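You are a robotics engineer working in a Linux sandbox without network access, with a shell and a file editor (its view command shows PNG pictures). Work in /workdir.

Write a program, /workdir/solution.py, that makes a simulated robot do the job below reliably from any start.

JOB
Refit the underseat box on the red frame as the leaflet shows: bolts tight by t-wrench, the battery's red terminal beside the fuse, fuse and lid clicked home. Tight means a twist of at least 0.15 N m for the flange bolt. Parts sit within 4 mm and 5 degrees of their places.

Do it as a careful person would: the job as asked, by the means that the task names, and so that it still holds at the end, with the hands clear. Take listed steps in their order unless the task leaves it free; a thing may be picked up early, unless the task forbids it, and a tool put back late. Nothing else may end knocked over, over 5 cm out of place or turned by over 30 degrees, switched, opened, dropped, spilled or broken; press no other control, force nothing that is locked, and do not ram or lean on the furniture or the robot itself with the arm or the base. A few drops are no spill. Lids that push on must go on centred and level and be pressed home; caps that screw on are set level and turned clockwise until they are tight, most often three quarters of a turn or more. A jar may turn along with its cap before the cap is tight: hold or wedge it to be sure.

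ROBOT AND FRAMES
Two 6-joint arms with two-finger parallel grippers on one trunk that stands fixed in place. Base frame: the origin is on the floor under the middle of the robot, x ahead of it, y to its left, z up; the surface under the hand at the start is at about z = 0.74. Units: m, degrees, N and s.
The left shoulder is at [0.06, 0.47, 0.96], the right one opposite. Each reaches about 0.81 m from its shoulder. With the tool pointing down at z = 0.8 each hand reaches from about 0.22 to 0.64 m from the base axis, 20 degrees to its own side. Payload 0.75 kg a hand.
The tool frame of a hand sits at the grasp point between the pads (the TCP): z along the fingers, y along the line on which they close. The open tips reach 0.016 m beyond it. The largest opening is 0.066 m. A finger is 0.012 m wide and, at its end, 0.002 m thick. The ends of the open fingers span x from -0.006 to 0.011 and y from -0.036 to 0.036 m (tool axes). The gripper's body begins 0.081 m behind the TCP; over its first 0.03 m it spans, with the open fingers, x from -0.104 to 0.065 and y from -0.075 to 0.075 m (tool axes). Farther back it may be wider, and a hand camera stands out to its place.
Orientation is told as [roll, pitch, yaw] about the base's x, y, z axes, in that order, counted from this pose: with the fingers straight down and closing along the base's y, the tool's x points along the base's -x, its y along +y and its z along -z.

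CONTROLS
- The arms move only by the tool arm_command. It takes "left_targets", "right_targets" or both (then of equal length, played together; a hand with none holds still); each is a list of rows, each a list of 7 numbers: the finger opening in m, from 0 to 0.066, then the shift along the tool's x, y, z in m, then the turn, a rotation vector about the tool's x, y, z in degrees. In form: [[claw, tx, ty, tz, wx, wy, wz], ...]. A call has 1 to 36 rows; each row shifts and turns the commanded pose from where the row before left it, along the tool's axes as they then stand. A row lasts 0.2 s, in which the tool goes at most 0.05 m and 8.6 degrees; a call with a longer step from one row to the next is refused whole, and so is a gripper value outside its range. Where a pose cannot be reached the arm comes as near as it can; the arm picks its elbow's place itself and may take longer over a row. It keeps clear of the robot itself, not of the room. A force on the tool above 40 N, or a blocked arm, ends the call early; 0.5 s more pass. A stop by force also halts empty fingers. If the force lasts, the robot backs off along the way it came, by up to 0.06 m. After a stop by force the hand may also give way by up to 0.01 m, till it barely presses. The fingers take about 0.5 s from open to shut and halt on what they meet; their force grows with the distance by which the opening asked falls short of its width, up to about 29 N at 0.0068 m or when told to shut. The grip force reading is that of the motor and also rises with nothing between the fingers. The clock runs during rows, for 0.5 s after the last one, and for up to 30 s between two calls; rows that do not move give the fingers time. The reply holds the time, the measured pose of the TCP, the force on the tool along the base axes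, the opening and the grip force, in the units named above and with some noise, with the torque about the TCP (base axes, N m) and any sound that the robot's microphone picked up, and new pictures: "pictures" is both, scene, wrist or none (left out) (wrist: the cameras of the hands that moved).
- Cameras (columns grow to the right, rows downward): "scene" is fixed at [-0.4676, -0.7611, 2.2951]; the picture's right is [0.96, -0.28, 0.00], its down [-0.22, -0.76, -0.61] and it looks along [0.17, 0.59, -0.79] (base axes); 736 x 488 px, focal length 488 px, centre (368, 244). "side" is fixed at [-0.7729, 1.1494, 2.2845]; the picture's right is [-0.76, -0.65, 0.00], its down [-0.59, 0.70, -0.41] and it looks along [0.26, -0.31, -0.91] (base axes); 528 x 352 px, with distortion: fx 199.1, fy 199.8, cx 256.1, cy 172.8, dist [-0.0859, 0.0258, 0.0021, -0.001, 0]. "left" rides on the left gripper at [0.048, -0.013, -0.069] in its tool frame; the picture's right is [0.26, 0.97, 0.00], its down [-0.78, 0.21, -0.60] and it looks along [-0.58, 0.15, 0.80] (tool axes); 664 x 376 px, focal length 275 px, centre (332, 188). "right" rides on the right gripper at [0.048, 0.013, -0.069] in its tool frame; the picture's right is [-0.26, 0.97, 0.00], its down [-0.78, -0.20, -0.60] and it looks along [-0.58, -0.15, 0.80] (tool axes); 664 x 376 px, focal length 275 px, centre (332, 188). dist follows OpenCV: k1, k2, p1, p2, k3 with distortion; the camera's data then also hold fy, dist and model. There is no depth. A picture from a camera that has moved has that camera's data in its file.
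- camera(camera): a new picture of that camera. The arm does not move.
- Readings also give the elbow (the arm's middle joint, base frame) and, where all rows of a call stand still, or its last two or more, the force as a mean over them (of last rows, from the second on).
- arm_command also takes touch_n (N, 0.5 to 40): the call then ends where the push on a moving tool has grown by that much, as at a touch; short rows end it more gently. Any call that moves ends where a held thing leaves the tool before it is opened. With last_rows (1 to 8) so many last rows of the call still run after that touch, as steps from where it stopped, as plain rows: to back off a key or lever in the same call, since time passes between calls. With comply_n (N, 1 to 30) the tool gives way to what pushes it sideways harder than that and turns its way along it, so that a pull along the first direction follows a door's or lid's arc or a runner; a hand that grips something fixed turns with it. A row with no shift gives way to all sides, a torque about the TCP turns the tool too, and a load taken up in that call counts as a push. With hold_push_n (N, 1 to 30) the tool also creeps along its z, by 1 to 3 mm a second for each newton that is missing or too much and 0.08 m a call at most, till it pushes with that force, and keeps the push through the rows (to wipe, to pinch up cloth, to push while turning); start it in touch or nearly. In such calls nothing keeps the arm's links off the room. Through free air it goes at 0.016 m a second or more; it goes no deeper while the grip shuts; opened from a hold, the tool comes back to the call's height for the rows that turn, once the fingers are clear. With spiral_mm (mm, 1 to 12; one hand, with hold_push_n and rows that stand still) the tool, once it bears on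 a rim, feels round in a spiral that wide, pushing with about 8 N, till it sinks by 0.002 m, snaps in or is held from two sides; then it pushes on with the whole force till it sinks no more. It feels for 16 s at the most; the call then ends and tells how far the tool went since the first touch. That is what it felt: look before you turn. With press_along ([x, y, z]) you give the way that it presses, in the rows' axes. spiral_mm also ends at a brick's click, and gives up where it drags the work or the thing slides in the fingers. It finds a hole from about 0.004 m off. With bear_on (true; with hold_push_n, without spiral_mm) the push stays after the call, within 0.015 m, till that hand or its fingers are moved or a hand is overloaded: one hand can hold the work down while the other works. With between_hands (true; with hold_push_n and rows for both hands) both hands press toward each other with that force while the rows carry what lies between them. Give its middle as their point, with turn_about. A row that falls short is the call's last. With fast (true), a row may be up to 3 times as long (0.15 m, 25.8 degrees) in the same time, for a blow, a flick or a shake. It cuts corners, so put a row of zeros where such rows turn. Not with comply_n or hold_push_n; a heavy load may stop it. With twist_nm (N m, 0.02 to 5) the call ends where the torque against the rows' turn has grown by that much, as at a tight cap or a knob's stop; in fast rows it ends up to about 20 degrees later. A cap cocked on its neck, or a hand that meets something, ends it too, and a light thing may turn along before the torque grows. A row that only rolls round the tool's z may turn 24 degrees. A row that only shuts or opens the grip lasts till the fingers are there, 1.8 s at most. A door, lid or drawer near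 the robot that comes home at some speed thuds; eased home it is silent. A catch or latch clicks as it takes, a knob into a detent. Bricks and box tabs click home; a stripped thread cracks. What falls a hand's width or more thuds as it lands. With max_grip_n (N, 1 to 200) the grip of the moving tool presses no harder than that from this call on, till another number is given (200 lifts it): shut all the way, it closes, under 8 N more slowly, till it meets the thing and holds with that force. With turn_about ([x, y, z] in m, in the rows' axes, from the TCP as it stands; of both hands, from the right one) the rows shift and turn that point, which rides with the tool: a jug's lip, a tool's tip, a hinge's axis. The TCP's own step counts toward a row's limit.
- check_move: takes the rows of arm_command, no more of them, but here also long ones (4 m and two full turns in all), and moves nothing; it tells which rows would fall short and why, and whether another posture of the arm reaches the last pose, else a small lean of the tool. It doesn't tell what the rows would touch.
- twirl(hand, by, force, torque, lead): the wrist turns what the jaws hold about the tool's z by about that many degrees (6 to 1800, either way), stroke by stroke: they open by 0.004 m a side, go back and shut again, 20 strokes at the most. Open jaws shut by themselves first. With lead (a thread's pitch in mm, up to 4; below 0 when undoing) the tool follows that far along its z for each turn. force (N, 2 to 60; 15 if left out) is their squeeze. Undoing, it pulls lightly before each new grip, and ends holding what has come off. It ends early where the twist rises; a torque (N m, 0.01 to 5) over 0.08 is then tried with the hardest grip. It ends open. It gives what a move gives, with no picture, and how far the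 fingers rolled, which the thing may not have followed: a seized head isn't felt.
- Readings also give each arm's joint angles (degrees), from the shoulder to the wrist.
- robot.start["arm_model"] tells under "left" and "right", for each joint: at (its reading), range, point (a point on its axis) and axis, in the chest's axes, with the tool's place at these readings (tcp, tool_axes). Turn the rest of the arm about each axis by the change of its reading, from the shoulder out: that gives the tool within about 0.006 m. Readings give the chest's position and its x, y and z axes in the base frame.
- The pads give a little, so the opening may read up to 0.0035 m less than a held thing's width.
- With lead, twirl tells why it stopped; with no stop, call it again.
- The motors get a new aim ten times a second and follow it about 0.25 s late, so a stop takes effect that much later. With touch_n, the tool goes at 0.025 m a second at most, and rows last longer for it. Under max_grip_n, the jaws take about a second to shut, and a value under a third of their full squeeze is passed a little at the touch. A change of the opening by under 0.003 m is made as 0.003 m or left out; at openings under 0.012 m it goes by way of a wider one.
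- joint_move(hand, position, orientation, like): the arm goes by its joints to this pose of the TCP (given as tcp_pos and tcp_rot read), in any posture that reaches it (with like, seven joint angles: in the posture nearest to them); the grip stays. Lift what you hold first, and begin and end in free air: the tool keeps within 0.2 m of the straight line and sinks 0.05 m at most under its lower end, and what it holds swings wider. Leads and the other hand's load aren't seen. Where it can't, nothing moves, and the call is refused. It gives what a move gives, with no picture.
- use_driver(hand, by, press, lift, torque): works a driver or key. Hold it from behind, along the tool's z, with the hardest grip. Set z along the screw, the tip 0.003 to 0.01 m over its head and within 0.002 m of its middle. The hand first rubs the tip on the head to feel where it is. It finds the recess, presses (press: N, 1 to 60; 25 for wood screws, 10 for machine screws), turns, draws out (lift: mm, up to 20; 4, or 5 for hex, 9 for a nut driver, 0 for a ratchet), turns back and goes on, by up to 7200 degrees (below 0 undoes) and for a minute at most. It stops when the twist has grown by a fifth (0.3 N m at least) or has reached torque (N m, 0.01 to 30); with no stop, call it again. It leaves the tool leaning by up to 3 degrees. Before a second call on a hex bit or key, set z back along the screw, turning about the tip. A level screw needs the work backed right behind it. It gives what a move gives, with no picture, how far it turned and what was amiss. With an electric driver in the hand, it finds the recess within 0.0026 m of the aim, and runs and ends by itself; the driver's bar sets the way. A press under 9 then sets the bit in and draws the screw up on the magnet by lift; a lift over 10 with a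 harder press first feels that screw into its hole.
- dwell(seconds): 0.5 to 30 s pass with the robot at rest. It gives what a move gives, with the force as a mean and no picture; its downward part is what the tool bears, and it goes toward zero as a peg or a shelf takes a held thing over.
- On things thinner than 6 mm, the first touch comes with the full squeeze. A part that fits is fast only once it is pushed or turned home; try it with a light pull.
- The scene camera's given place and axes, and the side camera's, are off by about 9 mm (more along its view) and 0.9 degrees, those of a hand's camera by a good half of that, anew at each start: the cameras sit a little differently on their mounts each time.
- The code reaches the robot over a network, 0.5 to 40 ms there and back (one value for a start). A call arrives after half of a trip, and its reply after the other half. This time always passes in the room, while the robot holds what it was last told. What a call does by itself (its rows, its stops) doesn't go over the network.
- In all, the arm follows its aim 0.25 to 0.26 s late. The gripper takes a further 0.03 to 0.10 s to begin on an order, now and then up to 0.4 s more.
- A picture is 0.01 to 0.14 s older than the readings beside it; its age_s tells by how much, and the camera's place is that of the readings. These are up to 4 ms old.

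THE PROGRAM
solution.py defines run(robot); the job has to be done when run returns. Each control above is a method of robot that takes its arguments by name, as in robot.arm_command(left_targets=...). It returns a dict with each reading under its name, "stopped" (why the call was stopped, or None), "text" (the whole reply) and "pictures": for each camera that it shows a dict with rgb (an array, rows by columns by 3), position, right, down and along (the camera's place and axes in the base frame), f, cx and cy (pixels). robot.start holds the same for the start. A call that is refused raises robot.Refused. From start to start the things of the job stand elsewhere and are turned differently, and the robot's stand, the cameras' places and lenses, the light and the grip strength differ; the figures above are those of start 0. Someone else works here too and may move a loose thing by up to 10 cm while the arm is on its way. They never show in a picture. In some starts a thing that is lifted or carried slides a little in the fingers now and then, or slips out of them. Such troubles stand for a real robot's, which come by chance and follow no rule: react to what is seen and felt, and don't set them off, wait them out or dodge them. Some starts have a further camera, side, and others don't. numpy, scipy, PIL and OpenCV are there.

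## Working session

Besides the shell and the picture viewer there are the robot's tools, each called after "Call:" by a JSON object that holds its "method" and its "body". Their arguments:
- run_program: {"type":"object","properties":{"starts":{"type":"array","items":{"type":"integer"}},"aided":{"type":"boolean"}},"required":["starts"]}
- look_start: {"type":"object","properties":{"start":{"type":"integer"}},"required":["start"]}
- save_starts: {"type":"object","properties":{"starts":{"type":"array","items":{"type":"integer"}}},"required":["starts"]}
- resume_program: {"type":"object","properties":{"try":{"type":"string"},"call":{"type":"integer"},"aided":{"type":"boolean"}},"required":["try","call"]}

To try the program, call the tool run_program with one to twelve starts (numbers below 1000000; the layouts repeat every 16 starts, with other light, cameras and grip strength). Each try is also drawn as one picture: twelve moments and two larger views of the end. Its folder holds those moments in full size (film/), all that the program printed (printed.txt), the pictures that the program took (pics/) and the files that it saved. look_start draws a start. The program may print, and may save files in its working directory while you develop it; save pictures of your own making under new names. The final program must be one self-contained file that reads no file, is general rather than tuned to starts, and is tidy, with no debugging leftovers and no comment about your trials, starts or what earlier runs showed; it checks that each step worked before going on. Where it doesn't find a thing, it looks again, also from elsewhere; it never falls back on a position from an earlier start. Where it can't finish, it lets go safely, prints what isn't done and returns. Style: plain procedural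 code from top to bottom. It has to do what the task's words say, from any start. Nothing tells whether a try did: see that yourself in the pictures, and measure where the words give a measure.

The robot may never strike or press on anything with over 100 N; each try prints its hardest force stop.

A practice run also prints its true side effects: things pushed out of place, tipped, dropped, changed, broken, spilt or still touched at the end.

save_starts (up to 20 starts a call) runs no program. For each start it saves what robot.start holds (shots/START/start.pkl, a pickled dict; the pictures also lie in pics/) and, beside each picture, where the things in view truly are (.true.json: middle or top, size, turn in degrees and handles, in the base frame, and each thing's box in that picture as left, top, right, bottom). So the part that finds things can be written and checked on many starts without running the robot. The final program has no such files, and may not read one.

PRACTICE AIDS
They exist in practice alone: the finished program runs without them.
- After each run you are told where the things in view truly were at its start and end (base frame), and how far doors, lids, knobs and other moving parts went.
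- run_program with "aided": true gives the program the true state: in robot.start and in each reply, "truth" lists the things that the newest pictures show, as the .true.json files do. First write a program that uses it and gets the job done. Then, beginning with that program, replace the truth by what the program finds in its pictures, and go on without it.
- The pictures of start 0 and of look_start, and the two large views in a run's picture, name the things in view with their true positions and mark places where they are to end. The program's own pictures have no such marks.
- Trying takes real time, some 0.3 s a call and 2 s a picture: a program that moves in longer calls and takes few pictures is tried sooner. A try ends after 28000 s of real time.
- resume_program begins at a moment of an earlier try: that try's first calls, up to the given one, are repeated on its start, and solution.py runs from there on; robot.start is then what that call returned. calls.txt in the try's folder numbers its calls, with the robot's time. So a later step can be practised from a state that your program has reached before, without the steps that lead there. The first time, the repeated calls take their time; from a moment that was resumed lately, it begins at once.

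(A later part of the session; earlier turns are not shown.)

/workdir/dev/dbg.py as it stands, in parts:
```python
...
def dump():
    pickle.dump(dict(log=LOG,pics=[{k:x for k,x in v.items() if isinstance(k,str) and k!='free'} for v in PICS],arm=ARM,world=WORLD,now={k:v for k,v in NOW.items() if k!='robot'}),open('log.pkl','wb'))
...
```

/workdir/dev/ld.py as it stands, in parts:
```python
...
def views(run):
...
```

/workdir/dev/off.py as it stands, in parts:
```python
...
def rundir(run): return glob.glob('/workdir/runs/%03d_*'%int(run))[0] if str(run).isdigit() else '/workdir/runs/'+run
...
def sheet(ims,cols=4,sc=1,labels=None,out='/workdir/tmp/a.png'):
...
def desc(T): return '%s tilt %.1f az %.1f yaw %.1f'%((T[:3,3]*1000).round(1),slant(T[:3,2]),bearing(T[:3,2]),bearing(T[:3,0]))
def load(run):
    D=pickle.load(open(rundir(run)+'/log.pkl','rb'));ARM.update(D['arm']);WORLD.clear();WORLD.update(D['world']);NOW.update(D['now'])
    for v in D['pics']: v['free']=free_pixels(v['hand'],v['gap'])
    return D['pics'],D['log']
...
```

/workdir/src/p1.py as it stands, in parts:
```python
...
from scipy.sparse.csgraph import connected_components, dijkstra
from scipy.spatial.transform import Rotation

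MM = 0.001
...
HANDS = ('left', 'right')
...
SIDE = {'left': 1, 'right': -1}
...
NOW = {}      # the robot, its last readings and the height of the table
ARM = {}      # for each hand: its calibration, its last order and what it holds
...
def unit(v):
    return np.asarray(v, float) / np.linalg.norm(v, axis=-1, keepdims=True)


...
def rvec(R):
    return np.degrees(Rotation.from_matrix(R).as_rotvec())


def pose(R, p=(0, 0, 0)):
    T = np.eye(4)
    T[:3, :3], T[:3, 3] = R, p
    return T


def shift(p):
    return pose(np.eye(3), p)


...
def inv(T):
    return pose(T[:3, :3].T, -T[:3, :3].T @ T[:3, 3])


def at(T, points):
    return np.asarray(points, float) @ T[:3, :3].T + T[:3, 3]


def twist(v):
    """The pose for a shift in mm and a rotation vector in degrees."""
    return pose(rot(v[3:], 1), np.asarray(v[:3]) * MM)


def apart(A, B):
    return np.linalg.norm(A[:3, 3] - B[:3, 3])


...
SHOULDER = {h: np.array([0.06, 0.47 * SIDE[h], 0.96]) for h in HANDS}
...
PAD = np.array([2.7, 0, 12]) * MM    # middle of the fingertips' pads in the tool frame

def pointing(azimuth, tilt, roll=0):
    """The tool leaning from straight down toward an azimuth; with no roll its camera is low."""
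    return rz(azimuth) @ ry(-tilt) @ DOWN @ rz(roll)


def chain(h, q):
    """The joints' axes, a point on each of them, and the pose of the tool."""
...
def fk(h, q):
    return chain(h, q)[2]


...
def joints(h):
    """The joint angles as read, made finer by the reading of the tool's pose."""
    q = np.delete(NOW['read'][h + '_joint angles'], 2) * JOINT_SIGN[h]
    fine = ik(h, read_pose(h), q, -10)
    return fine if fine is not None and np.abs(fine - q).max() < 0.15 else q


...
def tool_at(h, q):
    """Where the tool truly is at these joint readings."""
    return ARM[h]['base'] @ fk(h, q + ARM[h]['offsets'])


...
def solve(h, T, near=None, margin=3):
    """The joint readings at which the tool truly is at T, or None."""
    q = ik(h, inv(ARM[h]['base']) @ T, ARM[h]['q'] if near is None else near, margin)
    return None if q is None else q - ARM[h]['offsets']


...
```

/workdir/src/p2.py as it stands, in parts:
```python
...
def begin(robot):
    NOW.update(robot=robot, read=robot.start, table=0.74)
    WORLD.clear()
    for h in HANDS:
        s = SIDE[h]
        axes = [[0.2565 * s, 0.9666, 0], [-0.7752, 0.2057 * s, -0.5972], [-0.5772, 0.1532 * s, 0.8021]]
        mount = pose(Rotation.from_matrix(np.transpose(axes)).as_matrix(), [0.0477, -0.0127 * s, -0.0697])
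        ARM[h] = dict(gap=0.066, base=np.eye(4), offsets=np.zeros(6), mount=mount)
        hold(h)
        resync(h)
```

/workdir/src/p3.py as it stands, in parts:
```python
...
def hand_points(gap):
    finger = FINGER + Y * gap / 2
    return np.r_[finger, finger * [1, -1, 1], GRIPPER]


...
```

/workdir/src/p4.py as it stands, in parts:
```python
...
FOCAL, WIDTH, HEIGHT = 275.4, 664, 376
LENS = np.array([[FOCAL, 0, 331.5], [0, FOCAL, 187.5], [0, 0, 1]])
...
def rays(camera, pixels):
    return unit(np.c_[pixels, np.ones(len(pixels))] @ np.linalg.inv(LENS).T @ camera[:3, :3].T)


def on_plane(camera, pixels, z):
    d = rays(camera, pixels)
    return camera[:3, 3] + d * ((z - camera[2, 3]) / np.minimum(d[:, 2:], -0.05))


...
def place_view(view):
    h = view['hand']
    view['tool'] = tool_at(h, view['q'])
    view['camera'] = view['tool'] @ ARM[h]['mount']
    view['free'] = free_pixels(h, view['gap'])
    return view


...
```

```bash
cd /workdir; export OMP_NUM_THREADS=1; cat > tmp/t8.py <<'EOF'
exec(open('/workdir/dev/off.py').read())
for s in range(1,13):
    V,L=load('036_start%d'%s)
    for i,(c,kw,r) in enumerate(L):
        if 'out of reach' in r['text']:
            NOW['read']=r;q=joints('left');T=fk('left',q);P=at(T,hand_points(0.066));ax,pts,_=chain('left',q)
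            print(s,i,r['stopped'],len(kw['left_targets']),q.round(),desc(T),'elbow',pts[2].round(2),'wrist',pts[3].round(2),'minx',P[P[:,0].argmin()].round(3), 'axis dist',np.linalg.norm(P[:,:2]-[0.06,0.47],axis=1).min().round(3))
print(L[20][2]['text'])
EOF
python tmp/t8.py
```

```text
1 5 None 8 [-70. -74. 149.   9.  89. -67.] [113.1 412.8 989.2] tilt 162.2 az -40.3 yaw 179.8 elbow [-0.03  0.72  1.1 ] wrist [0.07 0.45 1.18] minx [0.028 0.406 1.062] axis dist 0.007
2 35 None 9 [-73. -72. 148.  10.  90. -67.] [112.8 411.  988.5] tilt 162.9 az -38.7 yaw 176.1 elbow [-0.02  0.73  1.11] wrist [0.07 0.45 1.18] minx [0.027 0.407 1.061] axis dist 0.01
2 43 None 21 [-50. -16. 134. -86.  -1. -35.] [ 327.5  155.  1030.2] tilt 117.9 az -49.0 yaw -124.1 elbow [0.04 0.49 1.26] wrist [0.21 0.29 1.12] minx [0.209 0.202 1.03 ] axis dist 0.271
4 19 None 11 [-72. -73. 148.   9.  90. -70.] [112.8 412.8 989.5] tilt 162.3 az -39.7 yaw -179.3 elbow [-0.02  0.73  1.1 ] wrist [0.07 0.45 1.18] minx [0.028 0.405 1.063] axis dist 0.007
7 39 None 23 [-70. -74. 148.   9.  90. -65.] [113.6 415.2 990.2] tilt 162.3 az -38.7 yaw 177.8 elbow [-0.03  0.73  1.1 ] wrist [0.07 0.45 1.18] minx [0.028 0.41  1.062] axis dist 0.009
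9 25 None 14 [-68. -74. 149.   8.  89. -65.] [113.9 413.8 986.6] tilt 162.0 az -40.0 yaw 179.6 elbow [-0.04  0.72  1.1 ] wrist [0.07 0.45 1.18] minx [0.029 0.407 1.059] axis dist 0.008
10 17 None 16 [-69. -74. 149.   8.  88. -67.] [113.8 410.7 987.6] tilt 161.8 az -41.5 yaw -179.5 elbow [-0.04  0.72  1.1 ] wrist [0.07 0.45 1.18] minx [0.029 0.404 1.061] axis dist 0.008
12 17 None 13 [-70. -74. 149.   9.  89. -68.] [113.9 412.4 988.6] tilt 161.5 az -40.8 yaw -178.7 elbow [-0.03  0.73  1.1 ] wrist [0.07 0.45 1.18] minx [0.029 0.405 1.062] axis dist 0.007
taken
```

Call:
{"method": "run_program", "body": {"starts": [0,13,14,15,17,18,19,20], "aided": true}}

```text
start 0: the program ran to its end; ended at 144 s after 85 calls; force stops 0; side effects: none; picture: runs/037_start0/film.png
truly, at the start (base frame, m): underseat box middle [0.55, -0.319, 0.795], turned -29.0 degrees; slim battery middle [0.544, 0.352, 0.787], turned -114.0 degrees; flange bolt middle [0.442, 0.474, 0.747], turned -140.0 degrees; flange bolt middle [0.388, 0.484, 0.755], turned -108.0 degrees; flange bolt middle [0.429, 0.415, 0.747], turned 37.0 degrees; fuse block middle [0.307, 0.223, 0.748], turned -166.0 degrees; battery lid middle [0.597, 0.506, 0.749], turned 169.0 degrees; short t-wrench middle [0.395, 0.54, 0.83], turned 0.0 degrees; leaflet middle [0.794, 0.387, 0.873], turned -88.0 degrees
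truly, at the end (base frame, m): underseat box middle [0.55, -0.319, 0.795], turned -29.0 degrees; slim battery middle [0.544, 0.352, 0.787], turned -114.0 degrees; fuse block middle [0.307, 0.223, 0.748], turned -166.0 degrees; battery lid middle [0.597, 0.506, 0.749], turned 169.0 degrees; lid middle [0.243, -0.661, 1.121], turned 177.0 degrees; spray can middle [0.243, -0.661, 1.037], turned 177.0 degrees; coolant bottle middle [0.382, -0.657, 1.059], turned 176.0 degrees; short t-wrench middle [0.395, 0.54, 0.83], turned 0.0 degrees; motor oil bottle middle [0.094, -0.655, 1.059], turned -180.0 degrees; motor oil bottle middle [-0.044, -0.655, 1.059], turned 177.0 degrees
1.1506366729736328
   [10 arm_command] left hand out of reach, approached as far as the arm can: row 7 (row 7: the arm would meet the robot's body; short by 0.007 m and 2.0 degrees)
28.00203585624695 75.8
54.40594983100891 144.3

start 13: the program ran to its end; ended at 151 s after 85 calls; force stops 0; side effects: none; picture: runs/037_start13/film.png
truly, at the start (base frame, m): underseat box middle [0.468, -0.344, 0.795], turned -19.0 degrees; slim battery middle [0.606, 0.329, 0.787], turned -71.0 degrees; flange bolt middle [0.403, 0.461, 0.755], turned 101.0 degrees; flange bolt middle [0.423, 0.368, 0.749], turned -1.0 degrees; flange bolt middle [0.493, 0.35, 0.747], turned -136.0 degrees; flange bolt middle [0.397, 0.283, 0.747], turned -118.0 degrees; fuse block middle [0.518, 0.188, 0.758], turned 119.0 degrees; battery lid middle [0.597, 0.517, 0.749], turned 160.0 degrees; short t-wrench middle [0.395, 0.54, 0.83], turned 0.0 degrees
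truly, at the end (base frame, m): underseat box middle [0.468, -0.344, 0.795], turned -19.0 degrees; slim battery middle [0.606, 0.329, 0.787], turned -71.0 degrees; flange bolt middle [0.403, 0.461, 0.755], turned 101.0 degrees; flange bolt middle [0.423, 0.368, 0.749], turned -1.0 degrees; flange bolt middle [0.493, 0.35, 0.747], turned -136.0 degrees; flange bolt middle [0.397, 0.283, 0.747], turned -118.0 degrees; fuse block middle [0.518, 0.188, 0.758], turned 119.0 degrees; battery lid middle [0.597, 0.517, 0.749], turned 160.0 degrees; lid middle [0.243, -0.661, 1.121], turned 177.0 degrees; spray can middle [0.243, -0.661, 1.037], turned 177.0 degrees; coolant bottle middle [0.382, -0.657, 1.059], turned 176.0 degrees; short t-wrench middle [0.395, 0.54, 0.83], turned 0.0 degrees; motor oil bottle middle [0.094, -0.655, 1.059], turned -180.0 degrees; lid middle [0.094, -0.655, 1.163], turned -180.0 degrees; motor oil bottle middle [-0.044, -0.655, 1.059], turned 177.0 degrees
1.0605816841125488
32.03718066215515 83.4
57.99952578544617 151.4

start 14: the program ran to its end; ended at 148 s after 86 calls; force stops 0; side effects: none; picture: runs/037_start14/film.png
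truly, at the start (base frame, m): underseat box middle [0.531, -0.471, 0.795], turned -7.0 degrees; slim battery middle [0.639, 0.103, 0.787], turned 13.0 degrees; flange bolt middle [0.432, 0.277, 0.747], turned 115.0 degrees; flange bolt middle [0.438, 0.132, 0.746], turned 65.0 degrees; flange bolt middle [0.517, 0.166, 0.747], turned 52.0 degrees; flange bolt middle [0.389, 0.081, 0.747], turned 78.0 degrees; fuse block middle [0.318, 0.099, 0.748], turned 106.0 degrees; battery lid middle [0.61, 0.293, 0.749], turned 139.0 degrees; short t-wrench middle [0.395, 0.34, 0.83], turned 0.0 degrees
truly, at the end (base frame, m): underseat box middle [0.531, -0.471, 0.795], turned -7.0 degrees; slim battery middle [0.639, 0.103, 0.787], turned 13.0 degrees; flange bolt middle [0.432, 0.277, 0.747], turned 115.0 degrees; flange bolt middle [0.517, 0.166, 0.747], turned 52.0 degrees; flange bolt middle [0.389, 0.081, 0.747], turned 78.0 degrees; fuse block middle [0.318, 0.099, 0.748], turned 106.0 degrees; battery lid middle [0.61, 0.293, 0.749], turned 139.0 degrees; short t-wrench middle [0.395, 0.34, 0.83], turned 0.0 degrees; lid middle [0.243, -0.861, 1.121], turned 177.0 degrees; spray can middle [0.243, -0.861, 1.037], turned 177.0 degrees; coolant bottle middle [0.383, -0.856, 1.059], turned 176.0 degrees
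0.7394521236419678
29.40094757080078 79.8
55.00999999046326 147.5

start 15: the program ran to its end; ended at 159 s after 86 calls; force stops 0; side effects: none; picture: runs/037_start15/film.png
truly, at the start (base frame, m): underseat box middle [0.527, -0.423, 0.795], turned 178.0 degrees; slim battery middle [0.595, 0.213, 0.787], turned 94.0 degrees; flange bolt middle [0.327, 0.301, 0.747], turned 118.0 degrees; flange bolt middle [0.456, 0.285, 0.746], turned -167.0 degrees; flange bolt middle [0.442, 0.234, 0.747], turned 55.0 degrees; flange bolt middle [0.489, 0.187, 0.747], turned 36.0 degrees; fuse block middle [0.285, 0.104, 0.748], turned 148.0 degrees; battery lid middle [0.605, 0.358, 0.749], turned -81.0 degrees; short t-wrench middle [0.395, 0.44, 0.83], turned 0.0 degrees
truly, at the end (base frame, m): underseat box middle [0.527, -0.423, 0.795], turned 178.0 degrees; slim battery middle [0.595, 0.213, 0.787], turned 94.0 degrees; flange bolt middle [0.327, 0.301, 0.747], turned 118.0 degrees; flange bolt middle [0.456, 0.285, 0.746], turned -167.0 degrees; flange bolt middle [0.442, 0.234, 0.747], turned 55.0 degrees; flange bolt middle [0.489, 0.187, 0.747], turned 36.0 degrees; fuse block middle [0.285, 0.104, 0.748], turned 148.0 degrees; battery lid middle [0.605, 0.358, 0.749], turned -81.0 degrees; short t-wrench middle [0.395, 0.44, 0.83], turned 0.0 degrees; spray can middle [0.243, -0.761, 1.037], turned 177.0 degrees; coolant bottle middle [0.382, -0.757, 1.059], turned 176.0 degrees; lid middle [0.382, -0.757, 1.163], turned 176.0 degrees; motor oil bottle middle [0.094, -0.755, 1.059], turned -180.0 degrees; lid middle [0.094, -0.755, 1.163], turned -180.0 degrees; motor oil bottle middle [-0.044, -0.755, 1.059], turned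 177.0 degrees
1.0230133533477783
   [6 arm_command] left hand out of reach, approached as far as the arm can: row 6 (row 6: the arm would meet the robot's body; short by 0.006 m and 2.0 degrees)
32.65435314178467 89.8
57.54820489883423 158.8

start 17: the program ran to its end; ended at 155 s after 86 calls; force stops 0; side effects: none; picture: runs/037_start17/film.png
truly, at the start (base frame, m): underseat box middle [0.561, -0.474, 0.795], turned -5.0 degrees; slim battery middle [0.625, 0.154, 0.787], turned 74.0 degrees; flange bolt middle [0.353, 0.322, 0.747], turned 143.0 degrees; flange bolt middle [0.394, 0.195, 0.749], turned -175.0 degrees; flange bolt middle [0.341, 0.216, 0.747], turned 139.0 degrees; flange bolt middle [0.375, 0.156, 0.747], turned 147.0 degrees; fuse block middle [0.472, 0.202, 0.753], turned 7.0 degrees; battery lid middle [0.589, 0.308, 0.749], turned -94.0 degrees; short t-wrench middle [0.445, 0.39, 0.83], turned 0.0 degrees
truly, at the end (base frame, m): underseat box middle [0.561, -0.474, 0.795], turned -5.0 degrees; slim battery middle [0.625, 0.154, 0.787], turned 74.0 degrees; flange bolt middle [0.394, 0.195, 0.749], turned -175.0 degrees; flange bolt middle [0.341, 0.216, 0.747], turned 139.0 degrees; flange bolt middle [0.375, 0.156, 0.747], turned 147.0 degrees; fuse block middle [0.472, 0.202, 0.753], turned 7.0 degrees; battery lid middle [0.589, 0.308, 0.749], turned -94.0 degrees; short t-wrench middle [0.445, 0.39, 0.83], turned 0.0 degrees; lid middle [0.293, -0.811, 1.121], turned 177.0 degrees; spray can middle [0.293, -0.811, 1.037], turned 177.0 degrees; motor oil bottle middle [0.144, -0.805, 1.059], turned -180.0 degrees; lid middle [0.144, -0.805, 1.163], turned -180.0 degrees; coolant bottle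 middle [0.433, -0.806, 1.059], turned 176.0 degrees; lid middle [0.433, -0.806, 1.163], turned 176.0 degrees
1.0813000202178955
33.79939937591553 87.5
58.35566282272339 155.4

start 18: the program ran to its end; ended at 148 s after 85 calls; force stops 0; side effects: none; picture: runs/037_start18/film.png
truly, at the start (base frame, m): underseat box middle [0.626, -0.512, 0.795], turned 30.0 degrees; slim battery middle [0.647, 0.164, 0.787], turned -49.0 degrees; flange bolt middle [0.389, 0.214, 0.746], turned -146.0 degrees; flange bolt middle [0.359, 0.253, 0.747], turned 128.0 degrees; flange bolt middle [0.475, 0.179, 0.747], turned -126.0 degrees; flange bolt middle [0.387, 0.081, 0.747], turned -46.0 degrees; fuse block middle [0.352, 0.134, 0.748], turned -7.0 degrees; battery lid middle [0.574, 0.292, 0.749], turned -92.0 degrees; short t-wrench middle [0.445, 0.39, 0.83], turned 0.0 degrees
truly, at the end (base frame, m): underseat box middle [0.626, -0.512, 0.795], turned 30.0 degrees; slim battery middle [0.647, 0.164, 0.787], turned -49.0 degrees; flange bolt middle [0.389, 0.214, 0.746], turned -146.0 degrees; flange bolt middle [0.359, 0.253, 0.747], turned 128.0 degrees; flange bolt middle [0.475, 0.179, 0.747], turned -126.0 degrees; flange bolt middle [0.387, 0.081, 0.747], turned -46.0 degrees; fuse block middle [0.352, 0.134, 0.748], turned -7.0 degrees; battery lid middle [0.574, 0.292, 0.749], turned -92.0 degrees; short t-wrench middle [0.445, 0.39, 0.83], turned 0.0 degrees; lid middle [0.293, -0.811, 1.121], turned 177.0 degrees; spray can middle [0.293, -0.811, 1.037], turned 177.0 degrees; motor oil bottle middle [0.144, -0.805, 1.059], turned -180.0 degrees; coolant bottle middle [0.432, -0.807, 1.059], turned 176.0 degrees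; lid middle [0.432, -0.807, 1.163], turned 176.0 degrees
0.7488558292388916
   [10 arm_command] left hand out of reach, approached as far as the arm can: row 7 (row 7: the arm would meet the robot's body; short by 0.006 m and 2.0 degrees)
30.980504512786865 78.5
56.00537633895874 147.6

start 19: the program ran to its end; ended at 149 s after 85 calls; force stops 0; side effects: none; picture: runs/037_start19/film.png
truly, at the start (base frame, m): underseat box middle [0.541, -0.334, 0.795], turned 166.0 degrees; slim battery middle [0.627, 0.317, 0.787], turned -84.0 degrees; flange bolt middle [0.321, 0.437, 0.747], turned 127.0 degrees; flange bolt middle [0.454, 0.346, 0.747], turned -49.0 degrees; flange bolt middle [0.339, 0.399, 0.747], turned -32.0 degrees; fuse block middle [0.497, 0.318, 0.748], turned 175.0 degrees; battery lid middle [0.575, 0.446, 0.749], turned -97.0 degrees; short t-wrench middle [0.395, 0.54, 0.83], turned 0.0 degrees
truly, at the end (base frame, m): underseat box middle [0.541, -0.334, 0.795], turned 166.0 degrees; slim battery middle [0.627, 0.317, 0.787], turned -84.0 degrees; flange bolt middle [0.321, 0.437, 0.747], turned 127.0 degrees; flange bolt middle [0.454, 0.346, 0.747], turned -49.0 degrees; flange bolt middle [0.339, 0.399, 0.747], turned -32.0 degrees; flange bolt middle [0.301, 0.259, 0.747], turned -92.0 degrees; fuse block middle [0.497, 0.318, 0.748], turned 175.0 degrees; battery lid middle [0.575, 0.446, 0.749], turned -97.0 degrees; lid middle [0.243, -0.661, 1.121], turned 177.0 degrees; spray can middle [0.243, -0.661, 1.037], turned 177.0 degrees; coolant bottle middle [0.382, -0.657, 1.059], turned 176.0 degrees; short t-wrench middle [0.395, 0.54, 0.83], turned 0.0 degrees; motor oil bottle middle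 [0.094, -0.655, 1.059], turned -180.0 degrees; lid middle [0.094, -0.655, 1.163], turned -180.0 degrees; motor oil bottle middle [-0.044, -0.655, 1.059], turned 177.0 degrees
1.1129379272460938
   [24 arm_command] left hand out of reach, approached as far as the arm can: row 12 (row 12: the arm would meet the robot's body; short by 0.005 m and 1.0 degrees)
29.720782995224 81.2
54.504188776016235 149.4

start 20: the program ran to its end; ended at 151 s after 85 calls; force stops 0; side effects: none; picture: runs/037_start20/film.png
truly, at the start (base frame, m): underseat box middle [0.699, -0.452, 0.795], turned -178.0 degrees; slim battery middle [0.663, 0.227, 0.787], turned -80.0 degrees; flange bolt middle [0.476, 0.361, 0.747], turned -93.0 degrees; flange bolt middle [0.409, 0.264, 0.755], turned 166.0 degrees; flange bolt middle [0.483, 0.251, 0.747], turned -37.0 degrees; flange bolt middle [0.384, 0.184, 0.747], turned 22.0 degrees; fuse block middle [0.352, -0.098, 0.748], turned -123.0 degrees; battery lid middle [0.633, 0.342, 0.749], turned -94.0 degrees; short t-wrench middle [0.445, 0.44, 0.83], turned 0.0 degrees
truly, at the end (base frame, m): underseat box middle [0.699, -0.452, 0.795], turned -178.0 degrees; slim battery middle [0.663, 0.227, 0.787], turned -80.0 degrees; flange bolt middle [0.476, 0.361, 0.747], turned -93.0 degrees; flange bolt middle [0.409, 0.264, 0.755], turned 166.0 degrees; fuse block middle [0.352, -0.098, 0.748], turned -123.0 degrees; battery lid middle [0.633, 0.342, 0.749], turned -94.0 degrees; short t-wrench middle [0.445, 0.44, 0.83], turned 0.0 degrees; lid middle [0.293, -0.761, 1.121], turned 177.0 degrees; spray can middle [0.293, -0.761, 1.037], turned 177.0 degrees; motor oil bottle middle [0.144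, -0.755, 1.059], turned -180.0 degrees; coolant bottle middle [0.432, -0.757, 1.059], turned 176.0 degrees; lid middle [0.432, -0.757, 1.163], turned 176.0 degrees; motor oil bottle middle [0.006, -0.755, 1.059], turned 177.0 degrees
0.8273251056671143
   [6 arm_command] left hand out of reach, approached as far as the arm can: row 7 (row 7: the arm would meet the robot's body; short by 0.006 m and 2.0 degrees)
29.63097834587097 82.8
55.14074110984802 151.4
```

```bash
cd /workdir; export OMP_NUM_THREADS=1; cat > tmp/t8.py <<'EOF'
exec(open('/workdir/dev/off.py').read())
V,L=load('036_start7')
sheet([v['rgb'] for v in V],6,0.4,range(len(V)))
V,L=load('037_start14')
sheet([v['rgb'] for v in V],6,0.4,range(len(V)),out='/workdir/tmp/b.png')
EOF
python tmp/t8.py
```

```text
(no output)
```

View /workdir/tmp/a.png

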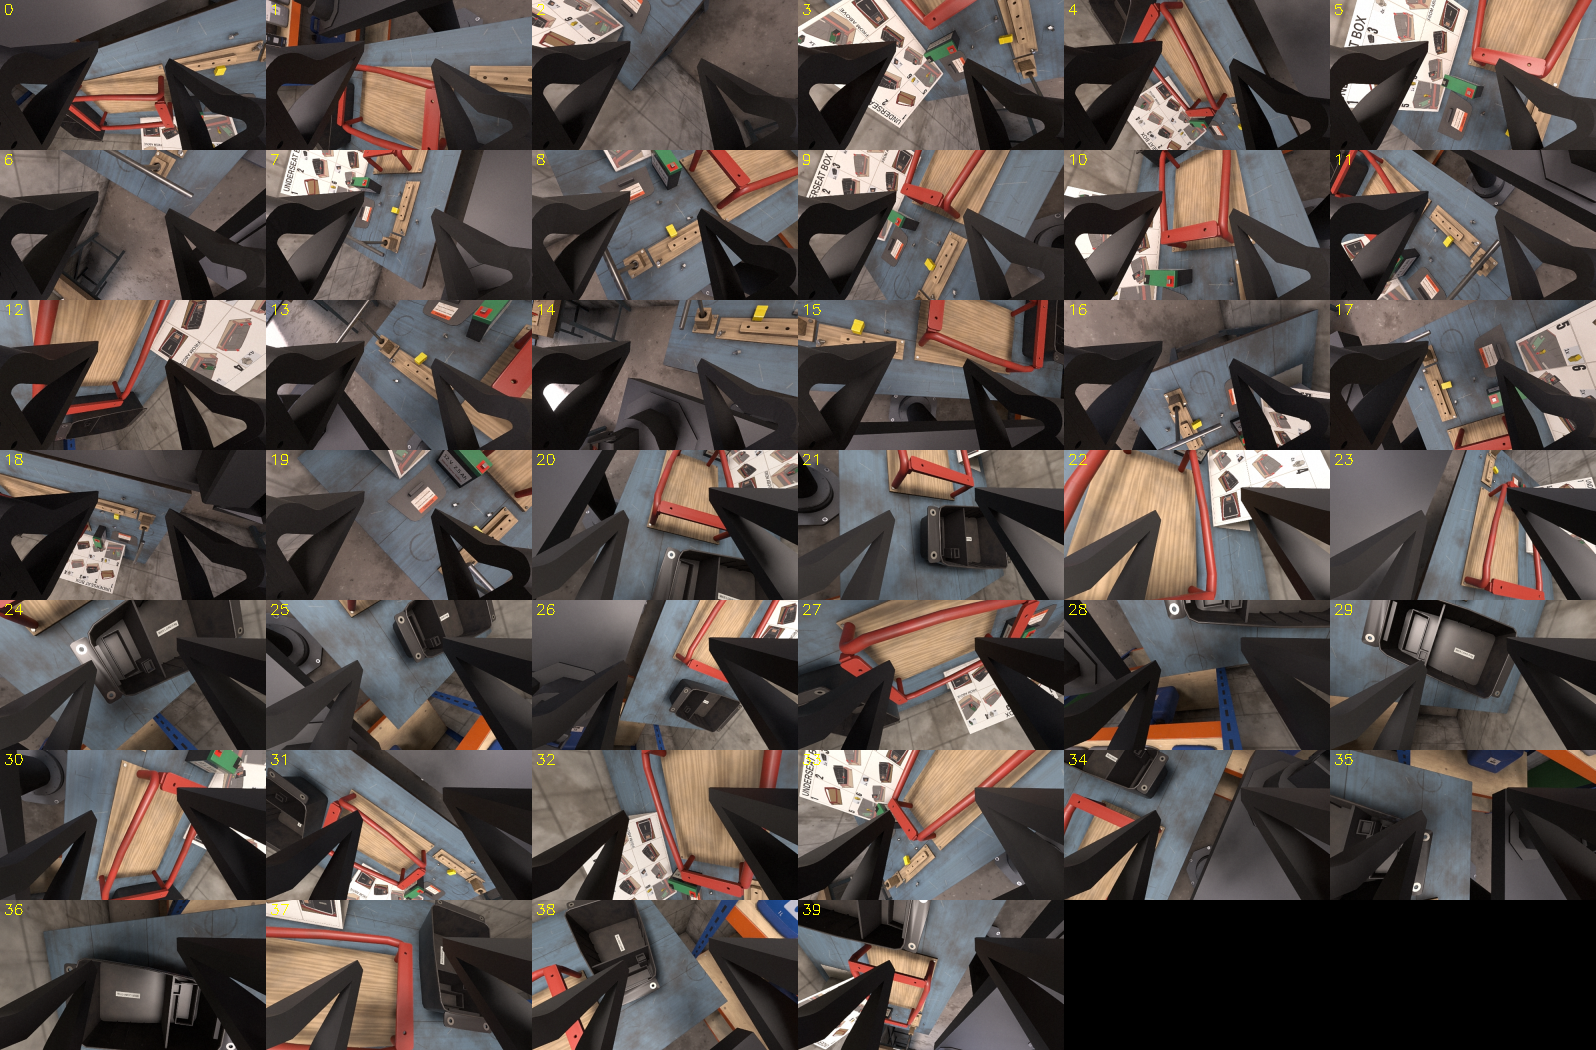

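```bash
cd /workdir; export OMP_NUM_THREADS=1; cat > src/p7a.py <<'EOF'


def plan_view(view, image, corner, size, z, pixel):
    """An image of a view as seen from above on the level z: rows run along x, columns along y.
    Gives it, the part of it that the view covers, and the map from it to the picture."""
    camera = view['camera']
    to_picture = LENS @ camera[:3, :3].T @ np.c_[Y * pixel, X * pixel, np.r_[corner, z] - camera[:3, 3]]
    flat, free = (cv2.warpPerspective(layer, to_picture, size[::-1], flags=cv2.INTER_LINEAR | cv2.WARP_INVERSE_MAP)
                  for layer in (image, view['free']))
    rows, columns = np.ogrid[:size[0], :size[1]]
    depth = to_picture[2, 0] * columns + to_picture[2, 1] * rows + to_picture[2, 2]
    return flat, (free > 0) & (depth > 0.02) & (depth < 0.65), to_picture


def features(view):
    """Marks that can be recognised from another side: their rays in the camera's frame, and their looks."""
    corner = on_plane(view['camera'], [[332, 130]], NOW['table'])[0, :2] - 0.4
    grey = cv2.cvtColor(view['rgb'], cv2.COLOR_RGB2GRAY)
    flat, covered, to_picture = plan_view(view, grey, corner, (800, 800), NOW['table'], MM)
    sift = cv2.SIFT_create(2500, contrastThreshold=0.008, edgeThreshold=8, enable_precise_upscale=True)
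    found = sift.detect(cv2.GaussianBlur(flat, (0, 0), 0.6), cv2.erode(np.uint8(covered), np.ones((11, 11))))
    keys = [cv2.KeyPoint(*place, size, 0, 0, octave) for place, size, octave
            in sorted({(k.pt, k.size, k.octave) for k in found}) if 2 < size < 18]
    if len(keys) < 2:
        return np.zeros((0, 3)), np.zeros((0, 128), np.float32)
    keys, looks = sift.compute(flat, keys)
    sights = unit(np.array([(*k.pt, 1) for k in keys]) @ (np.linalg.inv(LENS) @ to_picture).T)
    return sights, np.sqrt(looks / (looks.sum(1, keepdims=True) + 1e-9))


def matches(views):
    """The marks that two views share: for each, the two views' numbers and the two rays."""
    marks = [view.setdefault('marks', features(view)) for view in views]
    ground = []
    for view, (sights, _) in zip(views, marks):
        d = sights @ view['camera'][:3, :3].T
        ground.append(view['camera'][:3, 3] + d * (NOW['table'] + 0.02 - view['camera'][2, 3]) / d[:, 2:])
    rows = []
    for i, j in combinations(range(len(views)), 2):
        if min(len(ground[i]), len(ground[j])) > 10 and apart(views[i]['camera'], views[j]['camera']) > 0.03:
            alike = (marks[i][1] @ marks[j][1].T) * (cdist(ground[i], ground[j]) < 0.1)
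            a, b = np.arange(len(alike)), alike.argmax(1)
            second, first = np.partition(alike, -2, axis=1)[:, -2:].T
            a = a[(alike.argmax(0)[b] == a) & (first > 0.9) & (1 - first < 0.55 * (1 - second))]
            rows += [(i, j, marks[i][0][k], marks[j][0][b[k]], len(a)) for k in a if len(a) > 7]
    return [np.array(column) for column in zip(*rows)]


def meetings(cameras, i, j, sights_i, sights_j):
    """Where the two rays of each match meet, by how many pixels they miss, and the pixels per m of height."""
    a, b = (np.einsum('nij,nj->ni', cameras[k, :3, :3], s) for k, s in ((i, sights_i), (j, sights_j)))
    base, normal = cameras[j, :3, 3] - cameras[i, :3, 3], np.cross(a, b)
    square = np.sum(normal ** 2, 1) + 1e-6
    far_a, far_b = (np.sum(np.cross(base, d) * normal, 1) / square for d in (b, a))
    points = cameras[i, :3, 3] + (a * far_a[:, None] + base + b * far_b[:, None]) / 2
    spread = np.hypot(*(np.linalg.norm(np.cross(base, d), axis=1) for d in (a, b)))
    return points, FOCAL * np.sum(base * normal, 1) / spread, FOCAL * np.sqrt(square) / 0.5


def calibrate(views):
    """Find how each arm leans, how far its joints are off and how its camera sits, so that all views agree
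    with each other and with a level bench. Gives the marks' places."""
    i, j, sights_i, sights_j, shared = matches(views)
    doubt = np.tile([0.5, 0.5, 0.5, 0.25, 0.25, 0.02] + [1.5] * 6 + [5, 5, 5, 0.6, 0.6, 0.6], 2)

    def observe(x):
        for h, part in zip(HANDS, x.reshape(2, 3, 6)):
            ARM[h].update(base=shift(SHOULDER[h]) @ twist(part[0]) @ shift(-SHOULDER[h]), offsets=part[1],
                          mount=MOUNT[h] @ twist(part[2]))
        cameras = np.array([tool_at(v['hand'], v['q']) @ ARM[v['hand']]['mount'] for v in views])
        points, misses, sharpness = meetings(cameras, i, j, sights_i, sights_j)
        return np.r_[misses, (points[:, 2] - NOW['table']) * sharpness], points

    x = np.zeros(36)
    for scale in (12, 8, 5, 3, 2, 1.5, 1, 1, 0.8, 0.7, 0.7, 0.7, 0.7, 0.7):
        slopes = np.transpose([observe(x + step)[0] for step in np.diag(doubt) * 0.01])
        errors, points = observe(x)
        slopes = (slopes - errors[:, None]) / 0.01
        on_bench = (np.abs(points[:, 2] - NOW['table']) < 0.004) * (scale < 1) * 0.5
        weights = np.r_[np.ones(len(i)), on_bench] / np.tile(1 + shared / 20, 2) / (1 + (errors / scale) ** 2) ** 2
        x -= doubt * np.linalg.solve((slopes.T * weights) @ slopes + np.eye(36), (slopes.T * weights) @ errors + x / doubt)
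    errors, points = observe(x)
    for view in views:
        place_view(view)
    good = np.abs(errors[:len(i)]) < 1
    NOW['dbg'] = dict(x=x, n=len(i), good=good.mean(), med=np.median(np.abs(errors[:len(i)][good])), cov=np.linalg.inv((slopes.T * weights) @ slopes + np.eye(36)), doubt=doubt, per=np.bincount(np.r_[i[good], j[good]], minlength=len(views)))
    return points[good]
EOF
python - <<'EOF'
import re
s=open('/workdir/src/p1.py').read()
s=s.replace("from scipy.spatial.transform","from scipy.spatial.distance import cdist\nfrom scipy.spatial.transform")
s=s.replace("""frame


def pointing""","""frame
MOUNT = {h: pose(Rotation.from_matrix([[0.2565 * s, -0.7752, -0.5772], [0.9666, 0.2057 * s, 0.1532 * s],
                                       [0, -0.5972, 0.8021]]).as_matrix(), [0.0477, -0.0127 * s, -0.0697])
         for h, s in SIDE.items()}    # each hand's camera in its tool frame, by design


def pointing""")
open('/workdir/src/p1.py','w').write(s)
s=open('/workdir/src/p2.py').read()
a=s.index("        s = SIDE[h]");b=s.index("        ARM[h] = dict")
s=s[:a]+s[b:].replace("mount=mount","mount=MOUNT[h], thing=None")
open('/workdir/src/p2.py','w').write(s)
EOF
cat > tmp/t9.py <<'EOF'
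exec(open('/workdir/dev/off.py').read())
import os
def name(s): return '%s_start%d'%('036' if 1<=s<=12 else '037',s)
for s in map(int,sys.argv[1:]):
    V,L=load(name(s));t=time.time()
    P=calibrate(V);D=NOW['dbg']
    print(s,'t %.0f'%(time.time()-t),D['n'],'good %.2f med %.2f'%(D['good'],D['med']),'feat',int(np.mean([len(v['marks'][0]) for v in V])),'min views',np.sort(D['per'])[:8])
    print(D['x'].reshape(2,-1).round(2));print((np.sqrt(np.diag(D['cov']))*D['doubt']).reshape(2,-1).round(2))
    print('   z hist',np.histogram(P[:,2],np.arange(0.7335,0.756,0.001))[0])
    pickle.dump((dict(ARM),P),open('/workdir/tmp/cal_%d.pkl'%s,'wb'))
EOF
python tmp/t9.py 0 7 > tmp/o1.txt & python tmp/t9.py 14 3 >tmp/o2.txt; wait; cat tmp/o1.txt tmp/o2.txt; python - <<'EOF'
exec(open('/workdir/dev/off.py').read())
for h in HANDS:
    D=inv(MOUNT[h])@ARM[h]['mount'];print(rvec(ARM[h]['base'][:3,:3]).round(2),ARM[h]['offsets'].round(2),(D[:3,3]*1000).round(2),rvec(D[:3,:3]).round(2))
EOF
```

```text
0 t 27 13693 good 0.79 med 0.25 feat 1132 min views [136 190 192 239 266 317 329 348]
[[-0.01  0.69 -0.01 -0.07  0.17  0.    0.02 -0.17  0.01 -1.13 -0.69 -0.66 -5.55 -0.2   1.1  -0.13  0.23  0.13]
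 [ 0.01 -0.69  0.04  0.04  0.04 -0.   -1.13 -0.15  0.05  2.27  0.8   0.19 -2.18  5.54  6.32 -0.48 -0.05  0.03]]
[[0.5  0.41 0.32 0.04 0.05 0.02 0.06 0.06 0.03 0.01 0.02 0.55 0.53 0.28 0.19 0.03 0.33 0.44]
 [0.5  0.41 0.36 0.05 0.06 0.02 0.05 0.08 0.05 0.01 0.02 0.56 0.47 0.3  0.22 0.04 0.33 0.44]]
   z hist [  77   93  152  239  481  975 1607  991  477  352  334  245  225  266  417  591  675  458  257  151  106   87]
7 t 29 19159 good 0.77 med 0.27 feat 1264 min views [139 159 204 211 278 285 400 401]
[[ 0.   -0.45  0.49  0.04 -0.27 -0.   -0.67  0.12  0.47  2.08 -2.13  1.77 -0.9   3.78 -6.25 -0.32  0.05  0.41]
 [-0.    0.45  0.57 -0.15 -0.03  0.    0.94  0.14 -0.14 -2.81 -1.44 -0.01 -1.59  0.83 10.36 -0.19  0.2   0.18]]
[[0.5  0.42 0.39 0.05 0.06 0.02 0.06 0.08 0.04 0.01 0.01 0.55 0.54 0.26 0.18 0.03 0.33 0.44]
 [0.5  0.42 0.36 0.05 0.06 0.02 0.05 0.07 0.04 0.01 0.02 0.56 0.48 0.26 0.19 0.03 0.33 0.44]]
   z hist [  97  149  272  414  765 1492 1618  883  626  592  422  296  288  339  502  698  812  660  409  260  168  119]
14 t 22 20073 good 0.87 med 0.21 feat 894 min views [130 146 157 160 231 262 273 306]
[[-0.    0.17  0.26  0.04  0.08 -0.   -0.26  0.18 -0.34  0.87 -0.36 -1.24  2.68 -4.11  4.38  0.12  0.31 -0.06]
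 [ 0.   -0.17  0.24  0.01 -0.06 -0.   -0.31 -0.1   0.29  0.96 -1.23  2.84 -2.34  0.41  9.69  0.36 -0.63  0.13]]
[[0.5  0.4  0.32 0.05 0.05 0.02 0.05 0.06 0.03 0.01 0.01 0.55 0.52 0.2  0.15 0.03 0.33 0.45]
 [0.5  0.4  0.38 0.05 0.05 0.02 0.05 0.07 0.04 0.01 0.02 0.56 0.48 0.23 0.21 0.03 0.33 0.45]]
   z hist [  86   92  148  316  714 1822 3168 1728  827  744  739  359  291  358  477  607  738  470  264  127   97   65]
3 t 26 13037 good 0.77 med 0.23 feat 1184 min views [115 132 187 195 212 240 242 260]
[[-0.   -0.35  0.07 -0.03 -0.04 -0.   -0.63 -0.08  0.25  1.99 -0.6  -1.09  2.22  5.7   1.85 -0.06 -0.19 -0.39]
 [ 0.    0.35 -0.06 -0.08  0.18  0.    0.61  0.19 -0.47 -1.5  -0.04  1.1  -5.18 -2.1   0.01  0.25 -0.39  0.01]]
[[0.5  0.43 0.4  0.06 0.06 0.02 0.06 0.08 0.04 0.01 0.02 0.56 0.52 0.29 0.18 0.04 0.33 0.45]
 [0.5  0.43 0.4  0.05 0.07 0.02 0.06 0.08 0.04 0.01 0.02 0.55 0.55 0.3  0.24 0.04 0.33 0.45]]
   z hist [ 55  71 129 183 341 568 674 413 338 499 474 242 213 303 519 613 831 514 299 170 137  88]
[-0.07  0.19  0.  ] [ 0.01 -0.23  0.02 -1.14 -0.66 -0.75] [-5.6  -0.12  1.12] [-0.14  0.2   0.19]
[ 0.16  0.06 -0.  ] [-1.09 -0.18  0.07  2.28  0.84  0.21] [-2.35  4.91  6.71] [-0.55 -0.04  0.01]
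```

```bash
cd /workdir; export OMP_NUM_THREADS=1; (python tmp/t9.py 1 2 4 5 6 8 9 10 > tmp/o1.txt & python tmp/t9.py 11 12 13 15 17 18 19 20 >tmp/o2.txt; wait); grep -A2 " t " tmp/o1.txt tmp/o2.txt -h; cat > tmp/t10.py <<'EOF'
exec(open('/workdir/dev/off.py').read())
import copy
A0=copy.deepcopy(ARM);A1=pickle.load(open('/workdir/tmp/cal_0.pkl','rb'))[0]
for run in(15,21,23,26,27,32,34,35):
    D=pickle.load(open(rundir(run)+'/log.pkl','rb'))
    if not isinstance(D,dict): continue
    for h in HANDS:
        out=[]
        for v in D['pics']:
            if v['hand']==h:
                r=[]
                for A in(A0,A1):
                    ARM.update(A);T=tool_at(h,v['q']);r.append(np.r_[at(T,PAD),at(T@ARM[h]['mount'],[0,-0.03,0.12])])
                out.append((r[1]-r[0])*1000)
        if out: print(run,h,len(out),np.mean(out,0).round(2),np.std(out,0).round(2))
EOF
python tmp/t10.py
```

```text
1 t 30 26598 good 0.82 med 0.22 feat 1179 min views [119 216 271 380 454 469 474 516]
[[-0.   -0.28  0.59  0.03 -0.21 -0.   -0.62  0.38  0.13  1.58 -2.11 -1.11  0.9   3.14 -0.72  0.14 -0.35 -0.49]
 [ 0.    0.28  0.74  0.09 -0.56 -0.   -0.02  0.62  0.16 -0.44 -1.23  1.78 -0.23  1.68 -2.93  0.55 -0.35  0.1 ]]
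--
2 t 27 27201 good 0.90 med 0.17 feat 1016 min views [257 306 417 528 581 640 654 680]
[[ 0.   -0.25  0.65 -0.02 -0.18  0.    0.09  0.02  0.31 -0.5   0.57  1.05 -0.65  1.77 -3.67  0.28 -0.13  0.12]
 [-0.    0.25 -0.56 -0.1   0.26  0.    0.14  0.11 -0.62 -0.93  2.51 -0.35  0.66 -1.45 17.22  0.06 -0.22 -0.24]]
--
4 t 25 22977 good 0.83 med 0.23 feat 1077 min views [230 241 275 336 417 531 557 568]
[[-0.01 -1.42  0.72  0.29 -0.22 -0.   -1.52  0.23  0.01  4.2  -0.07 -3.08  0.19  3.92  2.23  0.01  0.48 -0.26]
 [ 0.01  1.42 -0.64  0.06  0.33  0.    0.2  -0.25 -0.13 -1.19  1.46 -2.31  1.73  1.52 -7.31 -0.18  0.32 -0.24]]
--
5 t 23 15116 good 0.84 med 0.22 feat 976 min views [ 80 121 140 172 207 212 217 220]
[[ 0.   -0.85 -0.13  0.15  0.63 -0.   -0.85 -0.57 -0.14  2.77  2.04  3.28  1.99  1.53 -3.   -0.34 -0.35  0.37]
 [-0.    0.85  0.01  0.14 -0.38  0.    1.21  0.61  0.06 -3.28  0.61  2.03  3.31  1.25 -4.31  0.23 -0.32  0.12]]
--
6 t 23 15091 good 0.80 med 0.25 feat 946 min views [ 46 104 123 244 246 304 385 395]
[[  0.    -0.84  -0.34   0.01   0.75  -0.    -0.55  -0.73  -0.     0.85  -1.23  -0.08  -1.6   -2.73  16.28  -0.15   0.02   0.02]
 [ -0.     0.84  -0.17  -0.13  -0.23   0.     0.74   0.5   -0.52  -3.2    1.05   0.15   1.72  -2.55 -11.92  -0.18  -0.17  -0.12]]
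--
8 t 19 18181 good 0.86 med 0.21 feat 859 min views [185 273 420 471 471 485 516 521]
[[-0.01  0.74  0.07 -0.09 -0.08 -0.   -0.53  0.05  0.07 -1.3  -1.17 -0.46  2.93 -0.7   5.29  0.14 -0.09 -0.2 ]
 [ 0.01 -0.74  0.1  -0.04  0.21 -0.   -1.6  -0.05 -0.13  1.57  3.7   0.41  5.77 -0.58 -5.24 -0.34 -0.04 -0.03]]
--
9 t 21 13591 good 0.78 med 0.24 feat 994 min views [  1 129 138 191 213 234 278 301]
[[ 0.01  0.79  0.01  0.14 -0.11  0.    1.05  0.32 -0.43 -0.76  3.37  2.25  1.54  0.45  2.16  0.48 -0.17  0.31]
 [-0.01 -0.79 -0.31 -0.06  0.15  0.    0.77  0.28 -0.87  0.45 -0.27 -3.15 -0.39  1.87  2.24 -0.26  0.1  -0.54]]
--
10 t 19 13368 good 0.65 med 0.28 feat 932 min views [ 10  39  51  70  84 178 188 193]
[[-0.03  0.23  0.25  0.16  0.2  -0.   -1.92 -0.15 -0.29  1.15 -5.6   1.96 -0.89  1.56  6.71 -0.05 -0.35  0.14]
 [ 0.03 -0.23  0.1   0.01  0.01 -0.   -2.64 -0.3   0.37  2.74  1.72  4.16  2.11  1.22  8.44  0.08 -0.18  0.67]]
--
11 t 29 18108 good 0.81 med 0.23 feat 1221 min views [ 65 100 136 239 268 273 282 329]
[[ 0.01 -0.41  0.49 -0.14 -0.3  -0.   -0.11  0.57 -0.04 -0.03 -0.05 -2.25 -0.48  1.69 10.6   0.37  0.26 -0.25]
 [-0.01  0.41 -0.15 -0.06 -0.    0.    1.31  0.17  0.23 -4.3  -0.16 -0.61 -2.55  1.85 -8.58 -0.28  0.2   0.07]]
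--
12 t 20 16417 good 0.84 med 0.20 feat 777 min views [146 182 225 234 295 320 324 392]
[[-0.    0.71 -0.16  0.01  0.2   0.    0.23 -0.11 -0.22 -0.99  1.09 -0.04  2.01 -5.95  2.75  0.1   0.16  0.08]
 [ 0.   -0.71  0.07  0.15 -0.04 -0.   -0.51 -0.01  0.09  1.18  1.19 -1.81 -2.57  1.53 -4.92  0.16 -0.05 -0.36]]
--
13 t 25 15937 good 0.83 med 0.22 feat 1064 min views [127 233 235 249 314 328 372 387]
[[ 0.01  1.46  0.01 -0.09  0.02  0.    1.56 -0.17  0.05 -4.99 -0.7   0.99  3.35  0.21  3.06 -0.58 -0.18  0.01]
 [-0.01 -1.46 -0.02 -0.05 -0.14 -0.   -0.6   0.18 -0.2   1.38  0.13  1.8  -0.86 -3.91 -0.8  -0.15 -0.07  0.32]]
--
15 t 21 17524 good 0.80 med 0.21 feat 928 min views [ 68  95 102 181 187 217 227 256]
[[-0.   -0.02  0.47 -0.   -0.25 -0.   -0.43  0.57 -0.21  0.53 -0.6   1.29  4.86 -0.7   1.46 -0.35 -0.51 -0.19]
 [ 0.    0.02  0.07  0.18 -0.18  0.    0.07  0.5   0.1  -0.78 -0.07 -2.35  3.24 -0.47 -5.64 -0.48  0.49 -0.15]]
--
17 t 23 15404 good 0.78 med 0.24 feat 956 min views [ 96 117 154 172 182 195 223 266]
[[-0.   -0.08  0.6  -0.01 -0.06 -0.   -0.7   0.41  0.14  1.59 -2.12 -1.69 -0.59 -9.4   3.98 -0.48 -0.02 -0.34]
 [ 0.    0.08  0.56  0.1  -0.41 -0.   -0.01  0.64  0.16 -0.41 -1.21  1.67 -0.05 -4.39  8.69 -0.22 -0.25  0.15]]
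--
18 t 31 26875 good 0.86 med 0.21 feat 1246 min views [304 375 451 459 497 502 630 710]
[[ 0.   -0.17  0.46 -0.08 -0.15  0.    0.05  0.03  0.29 -0.5   0.61  1.1  -0.37  3.05 15.99  0.34 -0.1   0.15]
 [-0.    0.17 -0.42 -0.16  0.26  0.    0.12  0.05 -0.54 -0.92  2.51 -0.32  0.68 -0.98 -2.79  0.3   0.26  0.12]]
--
19 t 23 15239 good 0.79 med 0.23 feat 1064 min views [101 131 193 220 223 272 317 327]
[[-0.   -0.3   0.35  0.02 -0.05 -0.   -0.66  0.01  0.14  2.   -0.58 -1.07 -0.22 -1.74 -7.75  0.06 -0.   -0.21]
 [ 0.    0.3  -0.13 -0.1   0.17  0.    0.59  0.12 -0.43 -1.46 -0.04  0.83  1.57 -0.44  4.6  -0.34  0.13  0.24]]
--
20 t 17 17385 good 0.79 med 0.23 feat 810 min views [118 174 213 254 346 367 412 428]
[[-0.01 -1.25  0.39  0.27 -0.21 -0.   -1.49  0.19  0.01  4.21 -0.06 -3.14 -4.91 -1.12 11.22  0.01  0.29 -0.33]
 [ 0.01  1.25 -0.43  0.08  0.24  0.    0.24 -0.09 -0.26 -1.22  1.47 -2.41 -0.59 -4.46 15.57  0.2   0.02 -0.45]]
21 left 31 [0.6  0.48 0.36 0.63 0.51 0.21] [0.03 0.   0.   0.05 0.02 0.  ]
21 right 31 [ 1.04 -0.33 -0.66  1.34 -0.97 -0.79] [0. 0. 0. 0. 0. 0.]
23 left 8 [0.56 0.37 0.54 0.61 0.39 0.42] [0.02 0.02 0.02 0.03 0.03 0.03]
23 right 9 [ 1.04 -0.28 -0.66  1.34 -0.92 -0.78] [0. 0. 0. 0. 0. 0.]
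26 left 11 [0.56 0.36 0.56 0.6  0.4  0.45] [0.03 0.03 0.03 0.04 0.03 0.03]
26 right 36 [ 1.02 -0.07 -0.55  1.32 -0.71 -0.68] [0.   0.03 0.02 0.   0.03 0.02]
27 left 9 [0.62 0.43 0.5  0.6  0.4  0.44] [0.07 0.05 0.11 0.08 0.06 0.07]
27 right 1 [ 1.02 -0.06 -0.55  1.32 -0.7  -0.67] [0. 0. 0. 0. 0. 0.]
32 left 15 [0.58 0.48 0.39 0.59 0.44 0.39] [0.07 0.05 0.04 0.12 0.1  0.05]
32 right 5 [ 1.04 -0.33 -0.47  1.29 -0.96 -0.25] [0. 0. 0. 0. 0. 0.]
34 left 19 [0.68 0.42 0.37 0.67 0.46 0.33] [0.04 0.04 0.06 0.08 0.1  0.07]
34 right 7 [ 0.98 -0.1  -0.3   1.18 -0.46  0.24] [0. 0. 0. 0. 0. 0.]
35 left 18 [0.66 0.46 0.38 0.76 0.46 0.34] [0.06 0.04 0.03 0.12 0.09 0.04]
35 right 11 [ 0.91  0.11 -0.28  0.87  0.02  0.36] [0. 0. 0. 0. 0. 0.]
```

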